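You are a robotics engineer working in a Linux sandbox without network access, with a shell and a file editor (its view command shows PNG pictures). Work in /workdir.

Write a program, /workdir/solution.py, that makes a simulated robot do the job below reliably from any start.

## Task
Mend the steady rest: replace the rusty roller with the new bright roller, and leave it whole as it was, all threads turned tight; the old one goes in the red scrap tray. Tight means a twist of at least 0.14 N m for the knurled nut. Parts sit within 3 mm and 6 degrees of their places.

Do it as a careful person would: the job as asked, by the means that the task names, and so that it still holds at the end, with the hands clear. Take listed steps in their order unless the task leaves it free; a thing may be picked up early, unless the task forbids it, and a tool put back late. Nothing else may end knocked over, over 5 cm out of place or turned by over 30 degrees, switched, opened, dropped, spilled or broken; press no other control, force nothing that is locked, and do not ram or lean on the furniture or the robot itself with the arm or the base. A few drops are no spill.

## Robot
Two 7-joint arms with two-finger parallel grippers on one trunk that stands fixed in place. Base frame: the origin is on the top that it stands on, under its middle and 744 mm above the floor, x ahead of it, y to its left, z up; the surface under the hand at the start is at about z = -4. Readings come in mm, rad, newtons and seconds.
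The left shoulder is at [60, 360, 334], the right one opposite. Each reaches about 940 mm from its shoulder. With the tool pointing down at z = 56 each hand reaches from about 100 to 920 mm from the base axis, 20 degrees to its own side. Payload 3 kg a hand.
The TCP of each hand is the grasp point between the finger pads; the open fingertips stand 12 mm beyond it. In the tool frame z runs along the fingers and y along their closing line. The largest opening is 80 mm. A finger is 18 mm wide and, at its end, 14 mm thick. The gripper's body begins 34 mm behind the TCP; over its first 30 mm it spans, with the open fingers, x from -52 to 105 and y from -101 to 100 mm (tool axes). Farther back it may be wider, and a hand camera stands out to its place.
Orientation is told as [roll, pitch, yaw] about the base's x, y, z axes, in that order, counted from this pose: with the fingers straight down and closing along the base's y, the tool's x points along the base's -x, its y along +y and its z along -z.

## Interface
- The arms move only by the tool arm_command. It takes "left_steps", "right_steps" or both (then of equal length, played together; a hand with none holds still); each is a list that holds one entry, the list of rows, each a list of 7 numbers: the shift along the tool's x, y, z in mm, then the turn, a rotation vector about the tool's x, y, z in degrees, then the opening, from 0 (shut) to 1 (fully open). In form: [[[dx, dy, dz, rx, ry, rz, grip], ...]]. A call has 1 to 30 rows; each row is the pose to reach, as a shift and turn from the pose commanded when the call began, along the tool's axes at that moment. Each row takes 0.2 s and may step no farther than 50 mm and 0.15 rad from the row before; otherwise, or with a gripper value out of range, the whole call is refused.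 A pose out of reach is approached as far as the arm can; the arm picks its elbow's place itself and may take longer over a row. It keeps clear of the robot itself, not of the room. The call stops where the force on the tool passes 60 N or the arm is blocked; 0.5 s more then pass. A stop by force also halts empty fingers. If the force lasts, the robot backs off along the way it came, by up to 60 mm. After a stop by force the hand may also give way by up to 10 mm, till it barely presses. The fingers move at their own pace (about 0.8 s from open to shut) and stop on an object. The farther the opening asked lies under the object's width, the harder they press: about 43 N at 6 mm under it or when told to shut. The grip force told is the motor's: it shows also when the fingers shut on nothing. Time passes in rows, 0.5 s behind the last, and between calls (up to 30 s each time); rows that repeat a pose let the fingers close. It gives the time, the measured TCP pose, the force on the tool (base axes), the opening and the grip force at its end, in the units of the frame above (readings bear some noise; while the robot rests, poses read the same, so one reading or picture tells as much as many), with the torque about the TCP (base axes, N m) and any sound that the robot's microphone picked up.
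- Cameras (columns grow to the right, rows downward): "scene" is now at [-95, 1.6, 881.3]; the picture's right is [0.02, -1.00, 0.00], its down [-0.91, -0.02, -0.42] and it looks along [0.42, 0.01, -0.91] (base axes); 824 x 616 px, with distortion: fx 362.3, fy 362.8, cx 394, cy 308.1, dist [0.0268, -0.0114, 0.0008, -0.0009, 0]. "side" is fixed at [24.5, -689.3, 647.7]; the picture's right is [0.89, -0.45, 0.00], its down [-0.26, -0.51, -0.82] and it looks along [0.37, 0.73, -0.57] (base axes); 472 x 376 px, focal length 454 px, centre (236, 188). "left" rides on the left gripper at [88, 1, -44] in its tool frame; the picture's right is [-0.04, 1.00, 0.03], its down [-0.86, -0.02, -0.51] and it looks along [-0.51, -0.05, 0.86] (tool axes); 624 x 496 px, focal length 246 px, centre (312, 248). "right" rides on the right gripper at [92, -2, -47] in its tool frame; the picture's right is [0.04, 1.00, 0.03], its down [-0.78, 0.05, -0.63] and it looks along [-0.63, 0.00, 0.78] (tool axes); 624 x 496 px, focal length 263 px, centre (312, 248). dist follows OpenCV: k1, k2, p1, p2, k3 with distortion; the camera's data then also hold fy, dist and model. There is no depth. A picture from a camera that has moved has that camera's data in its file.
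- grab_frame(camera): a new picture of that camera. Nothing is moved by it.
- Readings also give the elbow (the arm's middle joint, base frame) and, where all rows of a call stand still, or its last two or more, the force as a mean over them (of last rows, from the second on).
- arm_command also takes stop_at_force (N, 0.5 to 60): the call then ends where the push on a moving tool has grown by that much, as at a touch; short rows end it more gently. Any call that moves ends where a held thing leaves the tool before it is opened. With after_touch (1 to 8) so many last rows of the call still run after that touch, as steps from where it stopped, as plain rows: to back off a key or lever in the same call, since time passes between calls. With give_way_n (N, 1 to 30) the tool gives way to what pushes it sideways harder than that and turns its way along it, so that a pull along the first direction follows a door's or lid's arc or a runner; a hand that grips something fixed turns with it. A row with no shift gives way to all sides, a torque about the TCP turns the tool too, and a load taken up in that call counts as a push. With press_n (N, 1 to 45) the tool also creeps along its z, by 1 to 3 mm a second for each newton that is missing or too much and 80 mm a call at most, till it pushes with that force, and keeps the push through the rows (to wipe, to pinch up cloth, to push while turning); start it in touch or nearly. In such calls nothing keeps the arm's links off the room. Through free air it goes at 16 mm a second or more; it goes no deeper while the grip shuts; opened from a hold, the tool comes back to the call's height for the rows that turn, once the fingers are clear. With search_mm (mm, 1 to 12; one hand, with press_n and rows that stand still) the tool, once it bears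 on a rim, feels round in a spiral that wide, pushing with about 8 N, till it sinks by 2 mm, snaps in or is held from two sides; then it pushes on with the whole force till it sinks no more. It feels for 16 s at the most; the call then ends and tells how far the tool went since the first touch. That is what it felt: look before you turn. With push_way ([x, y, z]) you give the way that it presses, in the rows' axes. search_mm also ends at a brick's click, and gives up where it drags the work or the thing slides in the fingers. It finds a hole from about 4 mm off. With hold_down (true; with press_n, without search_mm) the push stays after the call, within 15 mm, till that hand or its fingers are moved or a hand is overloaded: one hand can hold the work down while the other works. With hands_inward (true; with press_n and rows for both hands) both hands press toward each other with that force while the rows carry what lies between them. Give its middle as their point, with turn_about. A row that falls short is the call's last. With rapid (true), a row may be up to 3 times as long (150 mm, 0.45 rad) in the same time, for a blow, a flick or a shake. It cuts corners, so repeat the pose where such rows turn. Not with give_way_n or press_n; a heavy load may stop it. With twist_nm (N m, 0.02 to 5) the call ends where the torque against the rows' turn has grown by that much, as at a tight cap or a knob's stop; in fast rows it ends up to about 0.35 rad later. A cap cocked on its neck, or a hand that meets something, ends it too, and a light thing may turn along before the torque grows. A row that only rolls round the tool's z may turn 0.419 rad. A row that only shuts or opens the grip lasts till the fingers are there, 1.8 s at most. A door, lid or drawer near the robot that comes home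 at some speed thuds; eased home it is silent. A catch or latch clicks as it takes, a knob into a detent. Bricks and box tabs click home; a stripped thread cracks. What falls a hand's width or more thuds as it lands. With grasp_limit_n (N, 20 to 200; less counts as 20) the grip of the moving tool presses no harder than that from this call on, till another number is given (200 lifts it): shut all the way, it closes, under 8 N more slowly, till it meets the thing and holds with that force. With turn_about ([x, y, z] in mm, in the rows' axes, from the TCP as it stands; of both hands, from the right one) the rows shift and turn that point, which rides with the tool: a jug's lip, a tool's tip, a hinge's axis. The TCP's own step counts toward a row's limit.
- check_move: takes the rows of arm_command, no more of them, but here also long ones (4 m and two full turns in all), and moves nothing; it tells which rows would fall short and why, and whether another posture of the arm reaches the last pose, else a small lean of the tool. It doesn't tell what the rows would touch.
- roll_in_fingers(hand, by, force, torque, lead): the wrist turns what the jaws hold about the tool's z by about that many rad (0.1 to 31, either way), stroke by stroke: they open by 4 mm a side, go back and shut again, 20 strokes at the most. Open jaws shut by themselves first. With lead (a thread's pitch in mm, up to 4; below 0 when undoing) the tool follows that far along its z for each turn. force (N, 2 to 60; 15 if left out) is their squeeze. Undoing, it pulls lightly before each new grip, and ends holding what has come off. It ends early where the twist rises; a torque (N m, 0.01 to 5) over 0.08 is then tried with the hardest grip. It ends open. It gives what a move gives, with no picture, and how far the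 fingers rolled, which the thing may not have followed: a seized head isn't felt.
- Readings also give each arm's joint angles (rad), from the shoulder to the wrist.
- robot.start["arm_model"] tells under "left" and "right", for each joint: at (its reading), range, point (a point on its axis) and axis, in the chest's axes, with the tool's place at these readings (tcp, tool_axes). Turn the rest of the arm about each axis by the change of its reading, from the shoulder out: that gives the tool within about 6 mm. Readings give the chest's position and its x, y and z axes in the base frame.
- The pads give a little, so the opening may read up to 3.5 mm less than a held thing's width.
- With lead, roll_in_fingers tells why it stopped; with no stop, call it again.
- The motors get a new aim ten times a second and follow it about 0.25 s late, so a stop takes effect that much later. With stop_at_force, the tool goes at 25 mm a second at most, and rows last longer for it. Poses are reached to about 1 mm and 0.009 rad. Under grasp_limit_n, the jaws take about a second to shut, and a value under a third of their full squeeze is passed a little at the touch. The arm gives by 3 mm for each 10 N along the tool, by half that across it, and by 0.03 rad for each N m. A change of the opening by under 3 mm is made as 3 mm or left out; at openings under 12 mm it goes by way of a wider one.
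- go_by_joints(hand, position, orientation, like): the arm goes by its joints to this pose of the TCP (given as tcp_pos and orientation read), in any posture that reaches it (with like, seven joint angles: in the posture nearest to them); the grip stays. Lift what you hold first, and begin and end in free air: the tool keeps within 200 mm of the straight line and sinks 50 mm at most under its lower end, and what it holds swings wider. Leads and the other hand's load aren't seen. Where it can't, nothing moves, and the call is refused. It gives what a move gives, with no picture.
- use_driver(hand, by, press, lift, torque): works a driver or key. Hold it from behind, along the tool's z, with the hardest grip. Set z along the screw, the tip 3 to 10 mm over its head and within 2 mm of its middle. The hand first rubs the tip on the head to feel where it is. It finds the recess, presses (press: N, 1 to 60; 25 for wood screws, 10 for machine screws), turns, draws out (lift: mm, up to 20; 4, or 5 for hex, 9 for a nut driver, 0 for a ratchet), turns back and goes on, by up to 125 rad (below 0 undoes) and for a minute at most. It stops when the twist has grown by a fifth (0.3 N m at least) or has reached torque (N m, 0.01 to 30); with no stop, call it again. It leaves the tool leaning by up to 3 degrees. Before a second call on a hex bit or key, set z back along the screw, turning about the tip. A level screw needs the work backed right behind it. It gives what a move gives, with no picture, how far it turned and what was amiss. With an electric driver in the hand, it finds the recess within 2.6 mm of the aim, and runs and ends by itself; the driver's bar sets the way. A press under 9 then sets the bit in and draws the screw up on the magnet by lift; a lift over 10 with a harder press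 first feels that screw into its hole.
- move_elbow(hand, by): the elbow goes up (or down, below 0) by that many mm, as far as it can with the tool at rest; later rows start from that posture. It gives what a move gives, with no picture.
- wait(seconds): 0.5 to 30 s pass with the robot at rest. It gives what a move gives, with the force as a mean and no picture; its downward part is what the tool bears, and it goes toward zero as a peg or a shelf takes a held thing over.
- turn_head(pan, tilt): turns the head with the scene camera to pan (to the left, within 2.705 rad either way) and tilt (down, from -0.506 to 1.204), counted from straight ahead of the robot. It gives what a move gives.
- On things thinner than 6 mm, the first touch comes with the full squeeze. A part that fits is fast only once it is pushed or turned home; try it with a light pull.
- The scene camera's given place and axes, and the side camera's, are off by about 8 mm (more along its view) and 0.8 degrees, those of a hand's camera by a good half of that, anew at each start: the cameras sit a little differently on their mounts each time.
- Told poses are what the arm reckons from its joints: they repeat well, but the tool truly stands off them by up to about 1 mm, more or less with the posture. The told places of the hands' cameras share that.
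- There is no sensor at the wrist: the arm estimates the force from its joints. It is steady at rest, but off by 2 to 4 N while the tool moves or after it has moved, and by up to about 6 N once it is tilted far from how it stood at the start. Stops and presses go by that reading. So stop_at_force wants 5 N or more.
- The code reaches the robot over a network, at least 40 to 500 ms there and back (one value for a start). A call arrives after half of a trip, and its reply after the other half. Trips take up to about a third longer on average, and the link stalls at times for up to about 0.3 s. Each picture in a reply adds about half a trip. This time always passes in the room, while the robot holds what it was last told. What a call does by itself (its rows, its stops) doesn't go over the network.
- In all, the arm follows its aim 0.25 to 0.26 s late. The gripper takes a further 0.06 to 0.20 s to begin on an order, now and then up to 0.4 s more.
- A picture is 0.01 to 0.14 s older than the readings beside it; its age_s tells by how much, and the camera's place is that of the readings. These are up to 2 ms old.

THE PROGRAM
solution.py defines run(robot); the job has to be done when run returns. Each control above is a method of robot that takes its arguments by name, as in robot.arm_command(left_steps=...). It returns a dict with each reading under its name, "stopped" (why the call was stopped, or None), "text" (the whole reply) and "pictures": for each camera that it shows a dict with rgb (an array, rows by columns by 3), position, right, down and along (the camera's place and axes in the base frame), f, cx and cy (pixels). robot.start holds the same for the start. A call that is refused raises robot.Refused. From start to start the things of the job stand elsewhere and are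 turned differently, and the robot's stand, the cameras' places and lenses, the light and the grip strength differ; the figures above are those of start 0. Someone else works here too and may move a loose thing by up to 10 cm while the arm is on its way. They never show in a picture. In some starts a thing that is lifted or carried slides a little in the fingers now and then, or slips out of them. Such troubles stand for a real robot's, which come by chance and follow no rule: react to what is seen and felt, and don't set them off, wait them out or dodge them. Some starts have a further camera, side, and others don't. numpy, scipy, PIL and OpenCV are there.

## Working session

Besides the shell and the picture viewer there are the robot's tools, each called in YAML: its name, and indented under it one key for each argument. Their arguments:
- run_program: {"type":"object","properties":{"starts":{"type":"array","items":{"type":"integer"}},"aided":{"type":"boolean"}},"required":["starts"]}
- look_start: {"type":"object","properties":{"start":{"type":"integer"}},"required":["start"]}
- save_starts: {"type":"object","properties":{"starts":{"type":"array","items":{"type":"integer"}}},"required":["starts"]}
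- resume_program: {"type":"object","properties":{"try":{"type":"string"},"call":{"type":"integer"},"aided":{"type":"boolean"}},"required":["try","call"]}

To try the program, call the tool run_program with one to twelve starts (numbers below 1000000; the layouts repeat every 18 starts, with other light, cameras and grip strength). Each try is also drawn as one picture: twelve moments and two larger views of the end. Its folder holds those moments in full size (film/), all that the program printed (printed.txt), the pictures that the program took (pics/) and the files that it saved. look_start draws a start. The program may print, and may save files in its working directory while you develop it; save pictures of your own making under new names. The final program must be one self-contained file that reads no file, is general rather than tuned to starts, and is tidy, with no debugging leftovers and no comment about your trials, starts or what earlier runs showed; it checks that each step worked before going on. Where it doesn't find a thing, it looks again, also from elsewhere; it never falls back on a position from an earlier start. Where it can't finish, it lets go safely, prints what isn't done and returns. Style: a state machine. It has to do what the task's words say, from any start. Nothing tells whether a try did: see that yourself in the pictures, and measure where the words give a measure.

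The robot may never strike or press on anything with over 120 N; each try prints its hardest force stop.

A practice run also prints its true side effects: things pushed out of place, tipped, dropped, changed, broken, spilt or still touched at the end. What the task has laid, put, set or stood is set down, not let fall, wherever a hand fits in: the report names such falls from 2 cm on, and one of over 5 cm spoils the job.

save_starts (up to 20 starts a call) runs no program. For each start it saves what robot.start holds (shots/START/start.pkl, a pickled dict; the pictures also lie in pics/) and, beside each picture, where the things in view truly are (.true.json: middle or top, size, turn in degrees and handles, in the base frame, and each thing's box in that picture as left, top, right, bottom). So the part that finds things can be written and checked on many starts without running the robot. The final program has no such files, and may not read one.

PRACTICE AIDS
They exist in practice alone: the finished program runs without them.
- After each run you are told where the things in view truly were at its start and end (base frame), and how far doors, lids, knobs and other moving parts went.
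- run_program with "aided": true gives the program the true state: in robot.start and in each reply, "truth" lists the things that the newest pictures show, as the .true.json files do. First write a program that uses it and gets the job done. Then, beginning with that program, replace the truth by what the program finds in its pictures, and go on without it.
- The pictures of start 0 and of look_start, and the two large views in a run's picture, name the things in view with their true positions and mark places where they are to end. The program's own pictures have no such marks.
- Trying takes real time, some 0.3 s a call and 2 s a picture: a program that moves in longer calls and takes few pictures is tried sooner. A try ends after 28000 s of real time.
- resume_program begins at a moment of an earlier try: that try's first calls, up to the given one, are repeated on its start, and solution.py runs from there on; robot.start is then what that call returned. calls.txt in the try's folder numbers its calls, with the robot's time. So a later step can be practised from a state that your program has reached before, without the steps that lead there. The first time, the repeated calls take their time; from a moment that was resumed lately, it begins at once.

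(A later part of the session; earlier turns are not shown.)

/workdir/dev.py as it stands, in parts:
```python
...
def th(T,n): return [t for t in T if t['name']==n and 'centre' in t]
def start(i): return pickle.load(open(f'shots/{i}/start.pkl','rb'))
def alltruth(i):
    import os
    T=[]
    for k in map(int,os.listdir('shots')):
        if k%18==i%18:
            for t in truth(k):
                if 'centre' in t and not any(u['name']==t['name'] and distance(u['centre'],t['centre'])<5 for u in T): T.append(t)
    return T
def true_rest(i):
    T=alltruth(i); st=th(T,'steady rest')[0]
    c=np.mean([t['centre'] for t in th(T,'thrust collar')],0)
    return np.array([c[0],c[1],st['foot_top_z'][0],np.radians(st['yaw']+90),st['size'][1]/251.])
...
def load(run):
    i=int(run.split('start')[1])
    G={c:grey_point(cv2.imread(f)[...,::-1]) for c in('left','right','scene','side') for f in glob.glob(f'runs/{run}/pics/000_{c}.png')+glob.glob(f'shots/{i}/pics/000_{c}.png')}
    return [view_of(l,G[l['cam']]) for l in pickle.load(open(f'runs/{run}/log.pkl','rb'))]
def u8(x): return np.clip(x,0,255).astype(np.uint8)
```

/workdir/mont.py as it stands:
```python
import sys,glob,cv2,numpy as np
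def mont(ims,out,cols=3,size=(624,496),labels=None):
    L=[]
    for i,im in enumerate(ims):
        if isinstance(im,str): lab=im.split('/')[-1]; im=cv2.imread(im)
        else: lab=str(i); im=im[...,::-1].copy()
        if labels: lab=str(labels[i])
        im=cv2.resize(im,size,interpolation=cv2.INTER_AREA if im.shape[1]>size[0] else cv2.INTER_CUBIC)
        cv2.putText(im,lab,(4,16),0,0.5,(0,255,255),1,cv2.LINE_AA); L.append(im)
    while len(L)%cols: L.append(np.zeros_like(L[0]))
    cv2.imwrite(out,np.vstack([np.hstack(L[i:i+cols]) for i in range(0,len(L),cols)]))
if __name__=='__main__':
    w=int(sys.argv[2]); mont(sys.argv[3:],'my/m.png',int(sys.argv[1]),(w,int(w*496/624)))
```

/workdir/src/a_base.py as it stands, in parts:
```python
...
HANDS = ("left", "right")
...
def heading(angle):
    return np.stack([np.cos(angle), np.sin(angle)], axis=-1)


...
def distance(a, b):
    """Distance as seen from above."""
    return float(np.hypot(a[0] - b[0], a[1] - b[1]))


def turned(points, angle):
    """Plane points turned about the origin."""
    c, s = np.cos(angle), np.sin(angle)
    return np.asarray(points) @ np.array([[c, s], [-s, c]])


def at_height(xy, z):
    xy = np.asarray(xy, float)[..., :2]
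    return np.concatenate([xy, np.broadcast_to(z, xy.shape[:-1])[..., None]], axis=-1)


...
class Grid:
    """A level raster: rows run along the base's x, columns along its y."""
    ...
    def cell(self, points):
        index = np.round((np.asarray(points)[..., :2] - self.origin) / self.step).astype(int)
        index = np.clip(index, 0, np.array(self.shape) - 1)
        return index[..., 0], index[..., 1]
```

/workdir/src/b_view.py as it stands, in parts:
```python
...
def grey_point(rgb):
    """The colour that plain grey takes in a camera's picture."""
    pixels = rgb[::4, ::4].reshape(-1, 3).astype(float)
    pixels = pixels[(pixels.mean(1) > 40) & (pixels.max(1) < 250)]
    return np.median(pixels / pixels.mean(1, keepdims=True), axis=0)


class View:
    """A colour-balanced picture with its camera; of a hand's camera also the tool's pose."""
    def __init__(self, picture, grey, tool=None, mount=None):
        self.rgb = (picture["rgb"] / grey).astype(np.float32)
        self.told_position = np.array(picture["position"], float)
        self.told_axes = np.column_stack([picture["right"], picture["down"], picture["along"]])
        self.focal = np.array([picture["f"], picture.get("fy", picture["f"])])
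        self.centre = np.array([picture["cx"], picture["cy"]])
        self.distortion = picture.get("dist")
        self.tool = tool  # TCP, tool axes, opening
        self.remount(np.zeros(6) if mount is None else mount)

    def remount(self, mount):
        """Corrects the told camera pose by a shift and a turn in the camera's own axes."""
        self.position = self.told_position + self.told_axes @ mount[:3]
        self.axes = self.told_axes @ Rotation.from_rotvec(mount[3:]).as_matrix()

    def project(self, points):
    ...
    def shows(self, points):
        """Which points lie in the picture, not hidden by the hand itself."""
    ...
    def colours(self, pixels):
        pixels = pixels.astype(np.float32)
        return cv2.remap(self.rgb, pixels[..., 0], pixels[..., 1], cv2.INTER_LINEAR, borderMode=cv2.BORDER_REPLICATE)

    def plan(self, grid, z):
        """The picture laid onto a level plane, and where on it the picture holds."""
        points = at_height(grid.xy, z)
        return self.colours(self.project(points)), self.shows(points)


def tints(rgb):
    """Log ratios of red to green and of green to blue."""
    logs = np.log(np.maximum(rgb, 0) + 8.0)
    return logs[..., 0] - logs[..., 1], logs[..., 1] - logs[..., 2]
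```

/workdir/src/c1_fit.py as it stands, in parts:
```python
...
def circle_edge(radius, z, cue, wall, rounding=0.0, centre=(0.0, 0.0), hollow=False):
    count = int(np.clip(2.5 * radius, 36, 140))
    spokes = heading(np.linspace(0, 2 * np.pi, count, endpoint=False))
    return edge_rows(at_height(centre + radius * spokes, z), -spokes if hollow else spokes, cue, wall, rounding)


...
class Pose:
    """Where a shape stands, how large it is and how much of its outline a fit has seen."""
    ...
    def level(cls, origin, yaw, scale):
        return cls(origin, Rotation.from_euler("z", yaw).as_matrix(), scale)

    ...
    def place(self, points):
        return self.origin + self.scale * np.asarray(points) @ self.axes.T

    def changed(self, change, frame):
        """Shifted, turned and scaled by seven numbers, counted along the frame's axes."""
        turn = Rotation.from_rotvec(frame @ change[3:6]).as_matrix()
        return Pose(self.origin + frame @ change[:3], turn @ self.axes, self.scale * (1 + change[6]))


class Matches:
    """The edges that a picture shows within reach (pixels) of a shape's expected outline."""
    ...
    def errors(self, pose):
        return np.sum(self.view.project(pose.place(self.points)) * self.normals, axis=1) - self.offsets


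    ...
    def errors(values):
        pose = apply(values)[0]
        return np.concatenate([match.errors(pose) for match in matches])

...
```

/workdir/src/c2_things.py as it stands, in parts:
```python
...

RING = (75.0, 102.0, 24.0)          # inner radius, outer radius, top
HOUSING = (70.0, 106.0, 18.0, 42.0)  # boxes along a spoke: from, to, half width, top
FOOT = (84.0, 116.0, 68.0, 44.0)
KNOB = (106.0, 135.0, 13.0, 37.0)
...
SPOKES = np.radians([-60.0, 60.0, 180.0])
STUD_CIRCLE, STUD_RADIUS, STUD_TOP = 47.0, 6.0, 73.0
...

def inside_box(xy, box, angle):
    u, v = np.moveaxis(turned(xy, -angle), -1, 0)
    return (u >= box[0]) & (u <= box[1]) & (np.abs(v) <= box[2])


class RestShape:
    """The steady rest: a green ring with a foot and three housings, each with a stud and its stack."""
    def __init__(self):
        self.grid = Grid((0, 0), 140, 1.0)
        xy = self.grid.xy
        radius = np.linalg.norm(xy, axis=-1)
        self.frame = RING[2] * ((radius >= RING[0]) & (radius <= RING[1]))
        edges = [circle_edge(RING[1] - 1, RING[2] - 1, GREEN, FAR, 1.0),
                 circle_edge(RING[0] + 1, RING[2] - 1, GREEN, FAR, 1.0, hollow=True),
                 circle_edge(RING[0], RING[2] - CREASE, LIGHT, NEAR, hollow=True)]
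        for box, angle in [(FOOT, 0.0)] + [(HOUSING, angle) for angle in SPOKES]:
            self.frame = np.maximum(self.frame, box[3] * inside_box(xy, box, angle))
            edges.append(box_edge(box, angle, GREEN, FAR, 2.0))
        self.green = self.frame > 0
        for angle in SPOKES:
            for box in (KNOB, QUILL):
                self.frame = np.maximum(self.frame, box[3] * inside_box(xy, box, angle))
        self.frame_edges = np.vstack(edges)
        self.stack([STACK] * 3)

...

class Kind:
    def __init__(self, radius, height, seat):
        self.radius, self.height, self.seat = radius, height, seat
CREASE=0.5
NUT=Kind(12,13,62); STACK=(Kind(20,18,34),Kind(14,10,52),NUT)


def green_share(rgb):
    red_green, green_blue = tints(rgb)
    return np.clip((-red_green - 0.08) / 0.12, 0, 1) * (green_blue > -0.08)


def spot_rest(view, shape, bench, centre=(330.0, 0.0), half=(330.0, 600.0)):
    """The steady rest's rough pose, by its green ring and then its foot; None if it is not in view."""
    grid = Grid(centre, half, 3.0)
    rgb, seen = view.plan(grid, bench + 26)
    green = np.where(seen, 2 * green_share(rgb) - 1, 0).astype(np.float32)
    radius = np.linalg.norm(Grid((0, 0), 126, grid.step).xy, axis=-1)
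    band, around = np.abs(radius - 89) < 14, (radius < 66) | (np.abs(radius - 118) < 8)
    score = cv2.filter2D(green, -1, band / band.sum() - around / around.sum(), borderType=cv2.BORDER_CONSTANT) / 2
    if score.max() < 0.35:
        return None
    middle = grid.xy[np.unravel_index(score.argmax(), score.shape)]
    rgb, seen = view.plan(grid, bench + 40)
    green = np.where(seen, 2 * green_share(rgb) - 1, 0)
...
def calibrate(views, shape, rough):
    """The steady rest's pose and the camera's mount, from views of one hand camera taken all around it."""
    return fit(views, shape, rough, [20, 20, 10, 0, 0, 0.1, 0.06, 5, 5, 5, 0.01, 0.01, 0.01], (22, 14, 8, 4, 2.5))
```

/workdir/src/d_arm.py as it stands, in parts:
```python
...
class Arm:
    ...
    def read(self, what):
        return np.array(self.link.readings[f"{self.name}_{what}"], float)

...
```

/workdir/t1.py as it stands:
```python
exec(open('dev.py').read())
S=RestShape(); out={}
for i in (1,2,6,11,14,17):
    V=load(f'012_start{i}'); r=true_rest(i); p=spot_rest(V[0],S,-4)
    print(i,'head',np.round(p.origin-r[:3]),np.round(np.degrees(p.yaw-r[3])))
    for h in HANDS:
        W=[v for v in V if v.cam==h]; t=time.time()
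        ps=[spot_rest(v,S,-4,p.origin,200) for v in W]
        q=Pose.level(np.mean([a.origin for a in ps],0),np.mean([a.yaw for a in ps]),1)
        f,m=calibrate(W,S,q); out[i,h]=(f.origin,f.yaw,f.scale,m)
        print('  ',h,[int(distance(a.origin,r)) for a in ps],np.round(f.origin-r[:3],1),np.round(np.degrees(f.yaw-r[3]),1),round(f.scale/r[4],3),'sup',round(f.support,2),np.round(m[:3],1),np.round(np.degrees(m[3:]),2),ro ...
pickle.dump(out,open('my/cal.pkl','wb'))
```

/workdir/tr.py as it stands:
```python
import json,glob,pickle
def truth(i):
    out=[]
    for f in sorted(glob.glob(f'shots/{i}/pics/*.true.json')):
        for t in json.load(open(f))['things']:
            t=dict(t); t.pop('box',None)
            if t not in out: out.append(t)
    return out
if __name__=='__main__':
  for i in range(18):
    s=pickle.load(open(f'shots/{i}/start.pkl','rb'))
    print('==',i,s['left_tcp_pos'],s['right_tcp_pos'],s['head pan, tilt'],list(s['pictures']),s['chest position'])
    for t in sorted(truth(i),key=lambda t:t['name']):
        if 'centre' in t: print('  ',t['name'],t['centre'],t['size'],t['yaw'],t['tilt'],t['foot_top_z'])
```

```bash
cd /workdir && cat > t2.py <<'E'
exec(open('dev.py').read())
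from scipy.sparse import lil_matrix
names=['ri','ro','rz','h0','h1','hw','hz','f0','f1','fw','fz','sc','nz','nr','crease']
d=np.array([73.5,100,24,69,104,18,42,82,114,66.5,44,47,62,12,0.5])
def setd(d):
    global RING,HOUSING,FOOT,STUD_CIRCLE,CREASE
    RING=tuple(d[0:3]);HOUSING=tuple(d[3:7]);FOOT=tuple(d[7:11]);STUD_CIRCLE=d[11];NUT.seat=d[12];NUT.radius=d[13];CREASE=d[14]
    return RestShape()
sets=[]
for i in (1,2,6,11,14,17):
    V=load(f'012_start{i}'); r=true_rest(i)
    for h in HANDS: sets.append((i,h,[v for v in V if v.cam==h],r))
sets.append((0,'right',[v for v in load('004_start0') if v.cam=='right'][:6],true_rest(0)))
for it in range(7):
    S=setd(d); dE=[(setd(d+0.01*np.eye(len(d))[k]).edges[:,:3]-S.edges[:,:3])*100 for k in range(len(d))]; S=setd(d)
    H=np.eye(len(d))*0.2; g=np.zeros(len(d)); sup=[]; res=[]
    for i,h,W,r in sets:
        f,m=calibrate(W,S,Pose.level(r[:3],r[3],r[4])); sup.append(f.support)
        M=[Matches(v,S,f,4 if it<3 else 2.5) for v in W]
        idx=[np.array([np.argmin(np.abs(S.edges[:,:3]-p).sum(1)) for p in x.points]) for x in M]
        def err(c,k=None):
            out=[]
            for v,x,ii in zip(W,M,idx):
                v.remount(m+c[7:]); x.points=S.edges[ii,:3]+(0 if k is None else 0.01*dE[k][ii]); out.append(x.errors(f.changed(c,np.eye(3))))
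            return np.concatenate(out)
        z=np.zeros(13); e=err(z); fr=[0,1,2,5,6,7,8,9,10,11,12]
        A=np.column_stack([(err(z+1e-4*np.eye(13)[k])-e)/1e-4 for k in fr]); B=np.column_stack([(err(z,k)-e)*100 for k in range(len(d))])
        w=1/np.sqrt(1+(e/(1.5 if it<3 else 0.7))**2); A*=w[:,None];B*=w[:,None];e=e*w
        P=np.zeros((2,11));P[0,2]=8;P[1,4]=3000
        A=np.vstack([A,P]);B=np.vstack([B,np.zeros((2,len(d)))]);e=np.r_[e,8*(f.origin[2]-r[2]),3000*(f.scale/r[4]-1)]
        Q,_=np.linalg.qr(A); B-=Q@(Q.T@B); H+=B.T@B; g+=B.T@e
        res.append(np.r_[f.origin-r[:3],np.degrees(f.yaw-r[3]),100*(f.scale/r[4]-1)])
    d=d-np.linalg.solve(H,g)*1.3
    print(np.round(d,2),np.round(np.mean(sup),3))
np.set_printoptions(suppress=True);print(np.round(np.c_[res,sup],2))
ims=[]
for k,j in((0,0),(3,1),(3,2),(10,0),(12,2),(12,4)):
    i,h,W,r=sets[k]; f,m=calibrate(W,S,Pose.level(r[:3],r[3],r[4])); v=W[j]; x=Matches(v,S,f,2.5); im=u8(v.rgb*1.2)
    for p,e in zip(v.project(f.place(x.points)),x.errors(f)): cv2.circle(im,tuple(np.round(p).astype(int)),1,(255,255,0) if abs(e)<0.7 else (255,0,0) if e>0 else (0,100,255),-1)
    ims.append(im[:400,62:562])
mont(ims,'my/m.png',3,(600,480))
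E
python3 t2.py
```

```text
[ 74.2   99.63  24.64  68.66 105.68  18.49  37.19  82.   122.44  71.73
  29.03  47.08  62.33  11.9    2.6 ] 0.702
[ 74.63  99.86  24.45  69.44 105.88  18.61  37.27  82.   122.14  71.76
  29.78  47.    62.68  11.86   2.93] 0.808
[ 74.69  99.84  24.48  69.17 105.82  18.6   37.32  82.   122.08  71.72
  29.77  46.96  62.76  11.84   2.94] 0.828
[ 74.94  99.99  24.41  69.17 105.96  18.62  37.27  82.   122.13  71.84
  29.72  47.05  62.71  11.84   3.21] 0.834
[ 74.99  99.98  24.47  69.13 105.93  18.61  37.33  82.   122.09  71.83
  29.79  47.05  62.75  11.83   3.29] 0.836
[ 75.05 100.01  24.47  69.15 105.96  18.61  37.34  82.   122.12  71.84
  29.8   47.07  62.77  11.83   3.29] 0.839
[ 75.07 100.02  24.48  69.15 105.97  18.61  37.35  82.   122.12  71.85
  29.81  47.08  62.78  11.83   3.22] 0.843
[[-1.03 -0.12  0.01 -0.33 -0.4   0.91]
 [ 0.33  0.52  0.31 -0.48  0.04  0.9 ]
 [ 0.66 -0.01  0.28 -0.41  0.59  0.86]
 [ 0.44 -0.01  0.12 -0.28  0.35  0.77]
 [-0.41 -0.05 -0.07 -0.51 -0.14  0.87]
 [ 0.43  0.24 -0.05 -0.03  0.74  0.81]
 [-0.3  -0.17 -0.43  0.26 -0.04  0.86]
 [-0.78  0.15 -0.88  0.05  0.17  0.8 ]
 [-0.05 -0.35 -0.1   0.15 -0.18  0.89]
 [-0.49 -0.22  0.78  0.18 -0.41  0.86]
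 [ 0.63  0.37  0.23  0.76 -0.2   0.82]
 [-0.76  0.34 -0.83  0.44  0.06  0.82]
 [-0.43 -0.28 -4.82  0.52 -0.8   0.79]]
```

View /workdir/my/m.png

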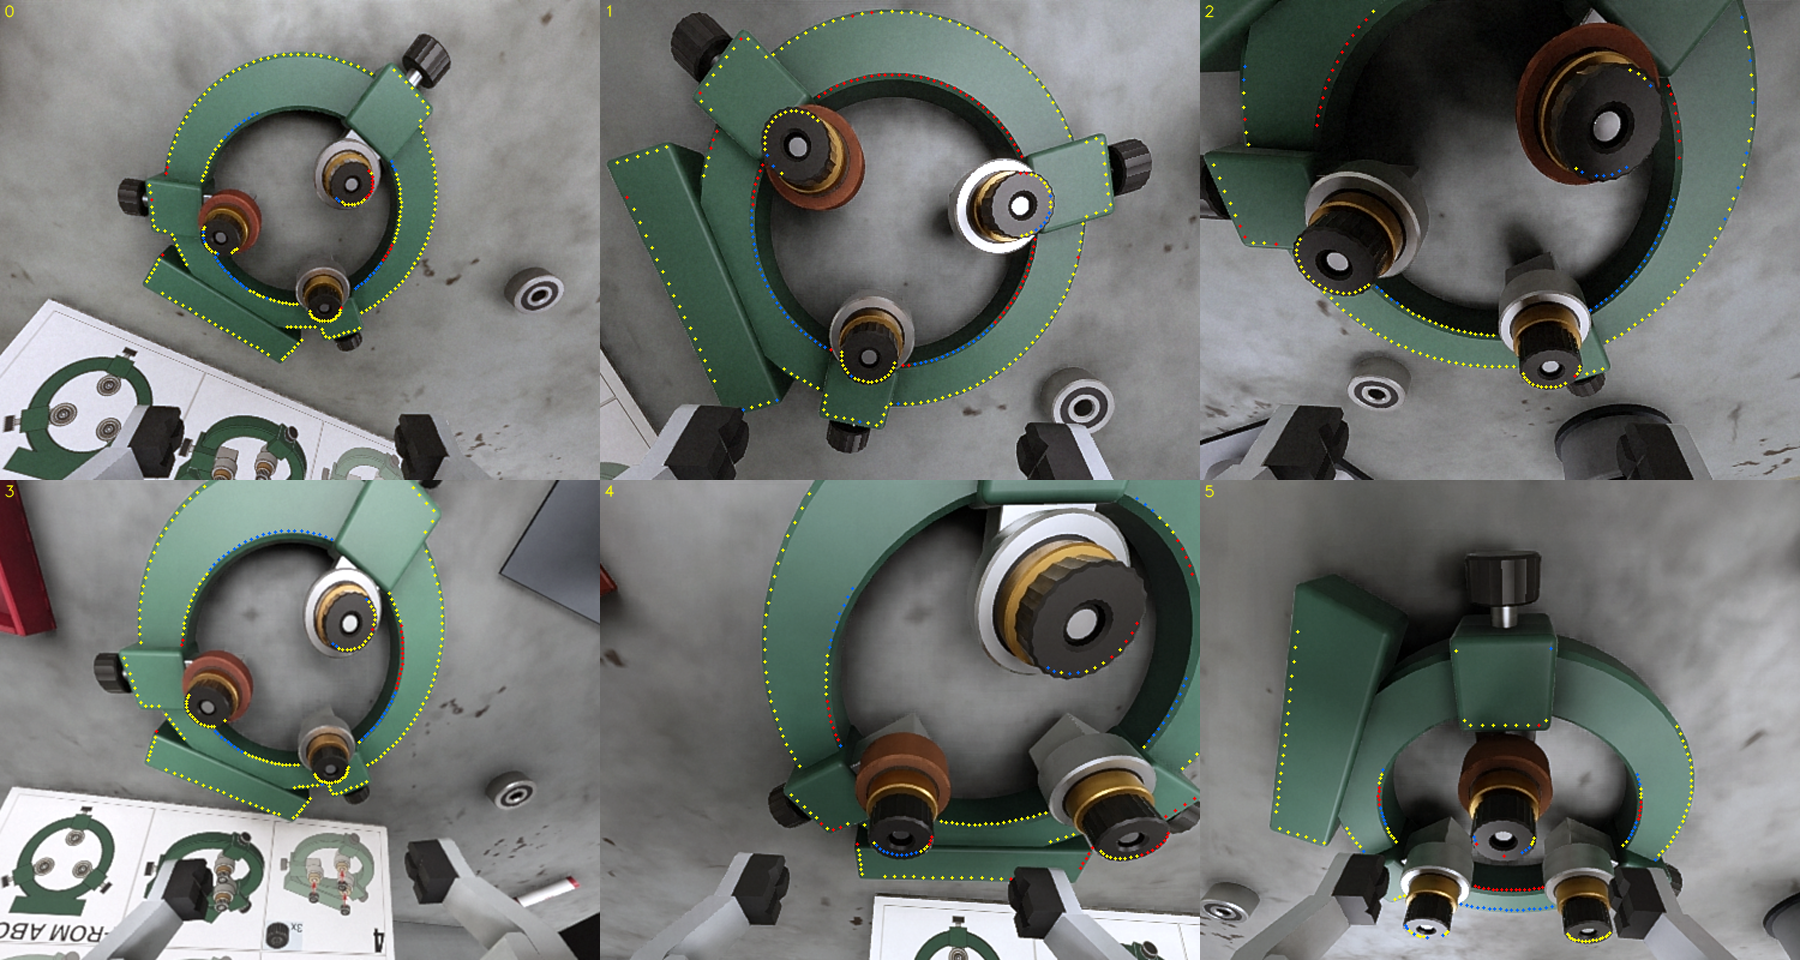

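```bash
cd /workdir && python3 - <<'E'
s=open('src/c2_things.py').read()
s=s.replace("RING = (75.0, 102.0, 24.0) ","RING = (75.0, 100.0, 24.5) ").replace("(70.0, 106.0, 18.0, 42.0)","(69.2, 106.0, 18.6, 37.3)").replace("(84.0, 116.0, 68.0, 44.0)","(88.0, 122.1, 71.9, 29.8)")
s=s.replace(""",
                 circle_edge(RING[0], RING[2] - CREASE, LIGHT, NEAR, hollow=True)]""","]")
open('src/c2_things.py','w').write(s)
s=open('src/b_view.py').read()
s=s.replace('picture["cy"]])','picture["cy"]]) - 0.5')
open('src/b_view.py','w').write(s)
E
cat > t3.py <<'E'
exec(open('dev.py').read())
np.set_printoptions(suppress=True,linewidth=200)
S=RestShape(); ims=[]
for i in (1,2,6,11,14,17):
    V=load(f'012_start{i}'); r=true_rest(i)
    for h in HANDS:
        W=[v for v in V if v.cam==h]
        f,m=calibrate(W,S,Pose.level(r[:3],r[3],r[4])); st=at_height(47*heading(SPOKES[0]),70)
        D=[fit([v],S,f,[3,3,0.5,0,0,0.03])[0].place(st)-f.place(st) for v in W]
        print(i,h,np.round(f.origin-r[:3],1),round(f.scale/r[4],3),round(f.support,2),np.round(np.abs(D).max(0),2))
        if (i,h) in((2,'right'),(11,'left')):
            n=[t for t in th(alltruth(i),'bright roller') if t['centre'][2]<20][0]
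            for v in W:
                c=at_height(n['centre'],f.origin[2]+18*f.scale)
                if v.shows(c) and np.linalg.norm(c-v.position)<270:
                    g=Grid([0,0],25,0.125); im=u8(v.colours(v.project(at_height(g.xy*f.scale+c[:2],c[2])))); im[::40]//=2; im[:,::40]//=2; ims.append(im)
mont(ims[:4],'my/m.png',4,(401,401))
E
python3 t3.py
```

```text
1 left [-0.9 -0.1 -0.1] 0.995 0.96 [0.21 0.16 0.23]
1 right [0.4 0.5 0.1] 1.0 0.95 [0.31 0.25 0.33]
2 left [0.7 0.  0.5] 1.005 0.96 [0.03 0.06 0.07]
2 right [0.5 0.  0.5] 1.002 0.94 [0.09 0.05 0.05]
6 left [-0.4 -0.  -0.4] 1.0 0.97 [0.07 0.04 0.18]
6 right [ 0.5  0.2 -0.1] 1.006 0.94 [0.11 0.06 0.18]
11 left [-0.3 -0.1 -0.7] 0.999 0.93 [0.06 0.04 0.19]
11 right [-0.7  0.1 -0.9] 1.003 0.94 [0.39 0.22 0.14]
14 left [ 0.  -0.3 -0.2] 0.998 0.98 [0.19 0.08 0.2 ]
14 right [-0.4 -0.2  0.7] 0.996 0.95 [0.09 0.09 0.14]
17 left [ 0.6  0.4 -0.2] 1.0 0.96 [0.1  0.07 0.08]
17 right [-0.7  0.3 -0.6] 1.001 0.95 [0.2  0.14 0.22]
```

View /workdir/my/m.png

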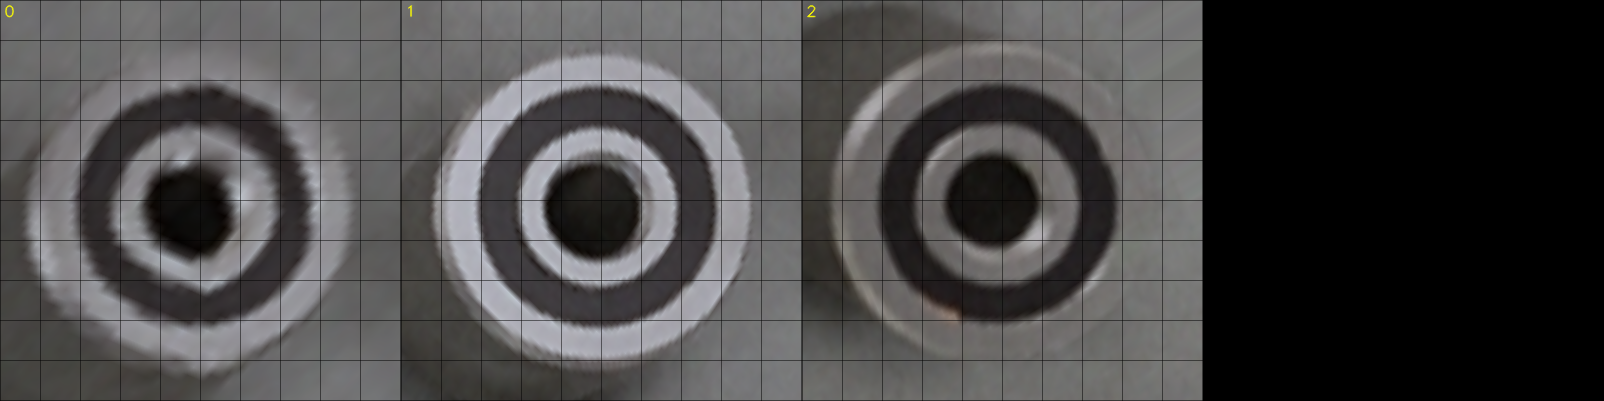

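```bash
cd /workdir && python3 - <<'E'
s=open('src/b_view.py').read()
s=s.replace("""    return np.median(pixels / pixels.mean(1, keepdims=True), axis=0)
""","""    hues = pixels / pixels.mean(1, keepdims=True)
    grey = np.median(hues, axis=0)
    for _ in range(3):
        apart = np.linalg.norm(hues - grey, axis=1)
        grey = hues[apart <= np.median(apart)].mean(0)
    return grey
""")
s=s.replace('''    return logs[..., 0] - logs[..., 1], logs[..., 1] - logs[..., 2]

''','''    return logs[..., 0] - logs[..., 1], logs[..., 1] - logs[..., 2]


def ramp(value, low, high):
    return np.clip((value - low) / (high - low), 0, 1)


def darkness(rgb):
    return -np.log(rgb.max(axis=-1) + 8.0)


def green_share(rgb):
    red_green, green_blue = tints(rgb)
    return ramp(-red_green, 0.08, 0.2) * (green_blue > -0.08)


def red_share(rgb):
    red_green, green_blue = tints(rgb)
    return ramp(red_green - np.maximum(green_blue, 0), 0.3, 0.6)


def brass_share(rgb):
    red_green, green_blue = tints(rgb)
    return ramp(green_blue, 0.2, 0.45) * ramp(green_blue - red_green, 0.0, 0.15) * (red_green > 0)


def rust_share(rgb):
    red_green, green_blue = tints(rgb)
    hue = green_blue / np.maximum(red_green, 0.1)
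    return ramp(red_green, 0.2, 0.4) * ramp(hue, 0.1, 0.3) * ramp(-hue, -1.3, -0.9)

''')
open('src/b_view.py','w').write(s)
s=open('src/c2_things.py').read()
s=s[:s.index('class Kind:')]
s=s.replace('''def inside_box(''','''class Kind:
    """A kind of ring-shaped part. Its origin is the middle of its underside; seat is its height on the stud."""

    def __init__(self, radius, height, seat, cue, feature, bands, markings=()):
        self.radius, self.height, self.seat, self.feature, self.bands = radius, height, seat, feature, bands
        edges = [circle_edge(size, height, inner_cue, EITHER) for size, inner_cue in markings]
        if cue is not None:
            edges += [circle_edge(radius - 1, height - 1, cue, FAR, 1.0), circle_edge(radius - 1, 1, cue, NEAR, 1.0)]
        self.edges = np.vstack(edges)
        self.feature_height = height if markings else height / 2

    @staticmethod
    def in_sight(points, eye):
        return np.full(len(points), eye[2] > 0)


NUT = Kind(12.0, 13.0, 62.0, DARK, darkness, [(0, 12)])
COLLAR = Kind(14.0, 10.0, 52.0, BRASS, brass_share, [(5, 14)])
RUSTY = Kind(20.0, 18.0, 34.0, RUST, rust_share, [(6, 11), (14, 21)], [(14.8, -RUST), (10.0, RUST)])
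BRIGHT = Kind(20.0, 18.0, 34.0, None, darkness, [(0, 6), (10, 14.8)], [(14.8, DARK), (10.0, LIGHT)])
STACK = (BRIGHT, COLLAR, NUT)


def inside_box(''')
s+='''# ---------------------------------------------------------------- finding things

BENCH_MIDDLE, BENCH_HALF = (340.0, 0.0), (400.0, 680.0)


def spot_rest(view, shape, bench, centre=BENCH_MIDDLE, half=BENCH_HALF):
    """The steady rest's rough pose, by its green ring and then its foot; None if it is not in view."""
    grid = Grid(centre, half, 3.0)
    rgb, seen = view.plan(grid, bench + 22)
    green = np.where(seen, 2 * green_share(rgb) - 1, 0).astype(np.float32)
    rings = []
    for scale in (0.88, 0.94, 1.0, 1.06, 1.12):
        radius = np.linalg.norm(Grid((0, 0), 138, grid.step).xy, axis=-1) / scale
        band, around = np.abs(radius - 87) < 14, (np.abs(radius - 55) < 12) | (np.abs(radius - 112) < 9)
        score = cv2.filter2D(green, -1, band / band.sum() - around / around.sum(), borderType=cv2.BORDER_CONSTANT)
        rings.append((score.max(), scale, grid.xy[np.unravel_index(score.argmax(), score.shape)]))
    score, scale, middle = max(rings, key=lambda ring: ring[0])
    if score < 0.6:
        return None
    outline = shape.grid.xy[::3, ::3]
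    outer = np.abs(np.linalg.norm(outline, axis=-1) - 122) < 18
    outline, wanted = scale * outline[outer], shape.green[::3, ::3][outer]
    yaw = max(np.radians(np.arange(-180, 180, 2)),
              key=lambda angle: (wanted - wanted.mean()) @ (green + seen)[grid.cell(middle + turned(outline, angle))])
    return Pose.level(at_height(middle, bench), yaw, scale)


def calibrate(views, shape, rough):
    """The steady rest's pose and the camera's mount, from views of one hand camera taken all around it."""
    return fit(views, shape, rough, [20, 20, 10, 0, 0, 0.1, 0.06, 5, 5, 5, 0.01, 0.01, 0.01], (22, 14, 8, 4, 2.5))


def rust_on_studs(views, rest):
    """How rusty the roller on each stud looks, from 0 to 1."""
    rim = 17.5 * heading(np.linspace(0, 2 * np.pi, 40))
    points = rest.place(at_height(STUD_CIRCLE * heading(SPOKES)[:, None] + rim, RUSTY.seat + RUSTY.height))
    seen = np.array([view.shows(points) for view in views])
    rust = np.array([rust_share(view.colours(view.project(points))) for view in views])
    return (rust * seen).sum(axis=(0, 2)) / np.maximum(seen.sum(axis=(0, 2)), 1)


def spot_parts(view, kind, scale, z, centre=BENCH_MIDDLE, half=BENCH_HALF, count=4):
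    """The likeliest places of a part of this kind that stands at height z, best first."""
    grid = Grid(centre, half, 1.5)
    rgb, seen = view.plan(grid, z + scale * kind.feature_height)
    feature = kind.feature(rgb).astype(np.float32)
    radius = np.linalg.norm(Grid((0, 0), 36, grid.step).xy, axis=-1) / scale
    window = radius < kind.bands[-1][1] + 8
    pattern = cv2.GaussianBlur(sum(1.0 * (radius >= a) * (radius <= b) for a, b in kind.bands), (0, 0), 0.7)
    pattern = window * (pattern - pattern[window].mean()) / pattern[window].std() / window.sum()
    mean, square = (cv2.filter2D(image, -1, window / window.sum()) for image in (feature, feature ** 2))
    score = seen * cv2.filter2D(feature, -1, pattern) / np.sqrt(np.maximum(square - mean ** 2, 0) + 0.01)
    peaks = np.argwhere((score == ndimage.maximum_filter(score, 15)) & (score > 0.35))
    peaks = sorted(map(tuple, peaks), key=lambda cell: -score[cell])
    return [Pose(at_height(grid.xy[cell], z), scale=scale, support=score[cell]) for cell in peaks[:count]]


def spot_tray(view, bench, centre=BENCH_MIDDLE, half=BENCH_HALF):
    """The red tray's middle, yaw and half sizes; None if it is not in view."""
    grid = Grid(centre, half, 2.5)
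    red = np.ones(grid.shape, bool)
    for height in (3.0, 27.0):
        rgb, seen = view.plan(grid, bench + height)
        red &= ndimage.binary_fill_holes(ndimage.binary_closing(seen & (red_share(rgb) > 0.5), iterations=3))
    labels, count = ndimage.label(ndimage.binary_opening(red, iterations=3))
    if not count:
        return None
    cells = grid.xy[labels == 1 + np.argmax(np.bincount(labels.ravel())[1:])]
    middle, size, angle = cv2.minAreaRect(cells.astype(np.float32))
    if min(size) < 60:
        return None
    return np.array(middle), np.radians(angle), np.array(size) / 2 + grid.step / 2


def spot_leaflet(view, bench, rest):
    """The two ends of the leaflet's lower edge, the long light edge behind the steady rest; None if not seen."""
    grid = Grid((250, 0), (150, 520), 3.0)
    found = []
    for angle in np.radians(np.arange(-30, 31, 1.5)):
        xy = rest.origin[:2] + turned(grid.xy, angle)
        light = np.log(view.colours(view.project(at_height(xy, bench))).mean(axis=-1) + 8)
        rise = ramp(np.roll(light, -2, axis=0) - np.maximum(np.roll(light, 2, axis=0), np.roll(light, 4, axis=0)),
                    0.03, 0.25)
        rise[:4], rise[-2:] = 0, 0
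        share = ndimage.uniform_filter(rise, (3, 130), mode="constant")
        row, column = np.unravel_index(np.argmax(share - 3e-4 * grid.xy[..., 0]), share.shape)
        gain = np.cumsum(rise[row] - 0.5 * share[row, column])
        first, last = np.argmin(gain[:column + 1]), column + np.argmax(gain[column:])
        found.append((share[row, column], xy[row, first], xy[row, last]))
    share, first, last = max(found, key=lambda edge: edge[0])
    return np.array([first, last]) if share > 0.4 else None


def spot_clutter(view, grid, bench):
    """Where the bench is not bare: coloured, or much lighter or darker than its surroundings."""
    rgb, seen = view.plan(grid, bench)
    rgb = cv2.GaussianBlur(rgb, (0, 0), 1.0)
    dark = darkness(rgb)
    odd = (np.hypot(*tints(rgb)) > 0.3) | (np.abs(dark - ndimage.median_filter(dark, 15)) > 0.3)
    return odd | ~seen


'''
open('src/c2_things.py','w').write(s)
E
cat > t4.py <<'E'
exec(open('dev.py').read())
import os
np.set_printoptions(suppress=True,linewidth=200)
S=RestShape()
for i in sorted(map(int,os.listdir('shots'))):
    s=start(i); p=s['pictures']['scene']; v=View(p,grey_point(p['rgb'])); r=true_rest(i); T=alltruth(i); t0=time.time()
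    R=spot_rest(v,S,-4); off=r[:2]-R.origin[:2]
    v.position=v.position+[*off,r[2]+4]; R.origin=r[:3]
    tr=spot_tray(v,r[2]); tt=th(T,'red scrap tray')[0]
    n=[t for t in th(T,'bright roller') if t['centre'][2]<20][0]
    c=spot_parts(v,BRIGHT,r[4],r[2])
    L=spot_leaflet(v,r[2],R); l=th(T,'leaflet')[0]
    if L is not None: L=np.round(turned(L-l['centre'][:2],-np.radians(l['yaw']+90))-[[-l['size'][1]/2,-l['size'][0]/2],[-l['size'][1]/2,l['size'][0]/2]]).astype(int).ravel()
    print(i,np.round(off).astype(int),int(np.degrees(R.yaw-r[3])),'tray',tr and (int(distance(tr[0],tt['centre'])),np.round(np.sort(tr[2])*2-np.sort(tt['size'][:2])).astype(int).tolist()),'new',[(int(distance(a.origin,n['centre'])),round(float(a.support),2)) for a in c[:2]],'leaf',L)
print(time.time()-t0)
E
python3 t4.py
```

```text
0 [-3  4] 0 tray (2, [-2, -1]) new [(2, 0.81), (202, 0.63)] leaf [-2 -4  2  3]
1 [-21  -5] 0 tray (4, [2, 2]) new [(3, 0.88), (194, 0.61)] leaf [ 1 -3  9 10]
2 [-11   4] 0 tray (4, [2, 2]) new [(2, 0.8), (429, 0.6)] leaf [-3 -5 -3 -4]
3 [ 2 22] 0 tray (2, [2, 2]) new [(2, 0.85), (390, 0.69)] leaf [ 0 -6 -4 -2]
4 [-1 -9] 2 tray (5, [2, 2]) new [(2, 0.84), (354, 0.73)] leaf [ 6 -2  2  0]
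5 [11  8] 2 tray (2, [2, 1]) new [(9, 0.82), (417, 0.67)] leaf [ 8 -4 -4  4]
6 [ 2 -4] 2 tray (3, [1, 2]) new [(4, 0.85), (424, 0.64)] leaf [-5 -2 -5  1]
7 [-4  3] 1 tray (2, [0, -1]) new [(4, 0.86), (312, 0.6)] leaf [ 4 -8  0 -3]
8 [-9  1] 0 tray (5, [5, 5]) new [(5, 0.85), (470, 0.75)] leaf [  4 -10   4   3]
9 [ -1 -26] 2 tray (4, [4, 4]) new [(8, 0.87), (390, 0.66)] leaf [ 5 -5  9  6]
10 [-8  3] 0 tray (2, [2, 1]) new [(6, 0.82), (394, 0.67)] leaf [ 0 -4 -4  5]
11 [-12  -2] 0 tray (1, [-2, -3]) new [(4, 0.86), (507, 0.67)] leaf [ 2 -1 -1  1]
12 [ -4 -10] 0 tray (1, [2, 2]) new [(4, 0.86), (479, 0.72)] leaf [ 2 -4  6  7]
13 [  0 -14] 0 tray (2, [1, 0]) new [(4, 0.86), (410, 0.7)] leaf [ 3 -2  7  9]
14 [-11  12] 0 tray (2, [3, 2]) new [(2, 0.84), (180, 0.62)] leaf [-2 -9  1 -2]
15 [ 1 -5] 1 tray (1, [1, 1]) new [(2, 0.7), (577, 0.69)] leaf [ 0 -3  4  5]
16 [-5  5] 0 tray (6, [2, 4]) new [(1, 0.8), (393, 0.63)] leaf [ 2 -5 -2  3]
17 [-28  -1] 2 tray (4, [4, 5]) new [(6, 0.82), (321, 0.64)] leaf [  9 -11   5   5]
18 [-3 13] 0 tray (4, [1, 2]) new [(3, 0.82), (204, 0.64)] leaf [-2 -4  2  6]
19 [-18  -2] 1 tray (12, [9, 11]) new [(6, 0.84), (196, 0.59)] leaf [17 -7 13 18]
20 [7 4] 0 tray (3, [2, 4]) new [(3, 0.82), (435, 0.68)] leaf [ 3 -8  3 -1]
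21 [-4 -5] 0 tray (4, [1, 0]) new [(5, 0.84), (385, 0.73)] leaf [-4  0 -7  1]
22 [-1 -3] 2 tray (1, [0, 1]) new [(2, 0.8), (357, 0.65)] leaf [ 3 -8 -1  3]
23 [-7  5] 0 tray (3, [1, 1]) new [(3, 0.86), (425, 0.71)] leaf [-2 -6 -2  2]
24 [29 -4] 0 tray (4, [-2, -3]) new [(4, 0.87), (255, 0.61)] leaf [-2  1 -2 -2]
25 [-13   9] 1 tray (2, [3, 4]) new [(6, 0.9), (310, 0.6)] leaf [ 4 -8  0  3]
26 [ 15 -11] 1 tray (8, [-2, -4]) new [(8, 0.83), (458, 0.72)] leaf [-2  2 -2 -3]
27 [ -4 -11] 2 tray (2, [0, 1]) new [(3, 0.84), (384, 0.63)] leaf [ 8 -3  1  4]
28 [-20  12] 0 tray (1, [3, 3]) new [(4, 0.81), (398, 0.67)] leaf [ 0 -4 -4  2]
29 [-27  -8] 0 tray (5, [2, 3]) new [(5, 0.86), (529, 0.64)] leaf [11 -7  8 10]
30 [2 8] 0 tray (4, [1, 2]) new [(5, 0.84), (476, 0.72)] leaf [-1 -4  2  1]
31 [-9  7] 0 tray (9, [3, 5]) new [(9, 0.87), (412, 0.7)] leaf [ 3 -8  7  9]
32 [10  0] 0 tray (8, [6, 7]) new [(10, 0.86), (214, 0.63)] leaf [  4 -14  -3   5]
33 [ 7 -2] 1 tray (1, [0, -1]) new [(0, 0.77), (575, 0.68)] leaf [0 0 4 5]
34 [ 4 -7] 1 tray (2, [1, 1]) new [(1, 0.77), (205, 0.62)] leaf [ 2 -2 -2  3]
35 [-19   5] 0 tray (6, [3, 4]) new [(3, 0.74), (322, 0.69)] leaf [-2 -6  6  4]
36 [ -3 -11] 0 tray (2, [2, 3]) new [(7, 0.87), (198, 0.65)] leaf [ 0  1 -8  5]
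51 [  4 -17] 1 tray (4, [-2, -3]) new [(2, 0.78), (575, 0.66)] leaf [-3  0  1  2]
1000 [-14   3] 0 tray (4, [5, 3]) new [(3, 0.85), (404, 0.67)] leaf [ 6 -7  2  5]
1001 [ -6 -17] 0 tray (4, [-3, -4]) new [(0, 0.83), (508, 0.64)] leaf [-4 -2  3  6]
1002 [2 2] 0 tray (4, [3, 1]) new [(6, 0.89), (479, 0.71)] leaf [-7 -2  9 -1]
1003 [ 0 10] 0 tray (1, [3, 4]) new [(2, 0.8), (405, 0.66)] leaf [ 0 -5  4  3]
1004 [-2 -3] 2 tray (6, [-1, -3]) new [(2, 0.83), (500, 0.62)] leaf [-2  3  1  4]
1005 [4 1] 0 tray (5, [-1, -2]) new [(579, 0.66), (2, 0.66)] leaf [-3 -6  1 -4]
1006 [25 -4] 0 tray (5, [-4, -5]) new [(1, 0.84), (204, 0.62)] leaf [-9 -3 -2 -4]
1007 [ 2 14] 0 tray (2, [3, 4]) new [(2, 0.86), (320, 0.64)] leaf [ 3 -8 -1  2]
1008 [-9  7] 0 tray (7, [4, 5]) new [(1, 0.82), (210, 0.64)] leaf [ 1 -4  5  6]
1009 [-6 -8] 0 tray (3, [3, 3]) new [(5, 0.83), (393, 0.63)] leaf [ 2 -4 -2  6]
1010 [-11 -11] 2 tray (3, [2, 2]) new [(5, 0.82), (439, 0.68)] leaf [ 3 -5  3  8]
1011 [26  4] 0 tray (4, [1, -1]) new [(1, 0.82), (385, 0.66)] leaf [-1  0 -4 -2]
1012 [-4 12] -2 tray (3, [2, -1]) new [(4, 0.87), (354, 0.69)] leaf [ 0 -8 -4 -3]
1013 [2 8] 0 tray (5, [-2, -4]) new [(4, 0.84), (417, 0.7)] leaf [-2  0 -2 -1]
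1014 [-7 11] 0 tray (4, [1, 0]) new [(3, 0.76), (254, 0.59)] leaf [ -4 -10   7   2]
1015 [-16 -24] 0 tray (5, [2, 1]) new [(3, 0.9), (313, 0.6)] leaf [-3 -6  4 -1]
1016 [ -6 -11] 0 tray (5, [3, 2]) new [(2, 0.85), (466, 0.69)] leaf [-8 -5  3 -1]
1017 [-1  1] 0 tray (3, [-1, -1]) new [(6, 0.78), (308, 0.61)] leaf [ 5 -8  8  3]
1018 [-8 -9] 0 tray (7, [4, 2]) new [(3, 0.86), (405, 0.68)] leaf [-4 -6  4  6]
1019 [-18  -2] 1 tray (2, [0, 0]) new [(3, 0.87), (512, 0.61)] leaf [ 2 -1 -1  7]
0.38797569274902344
```

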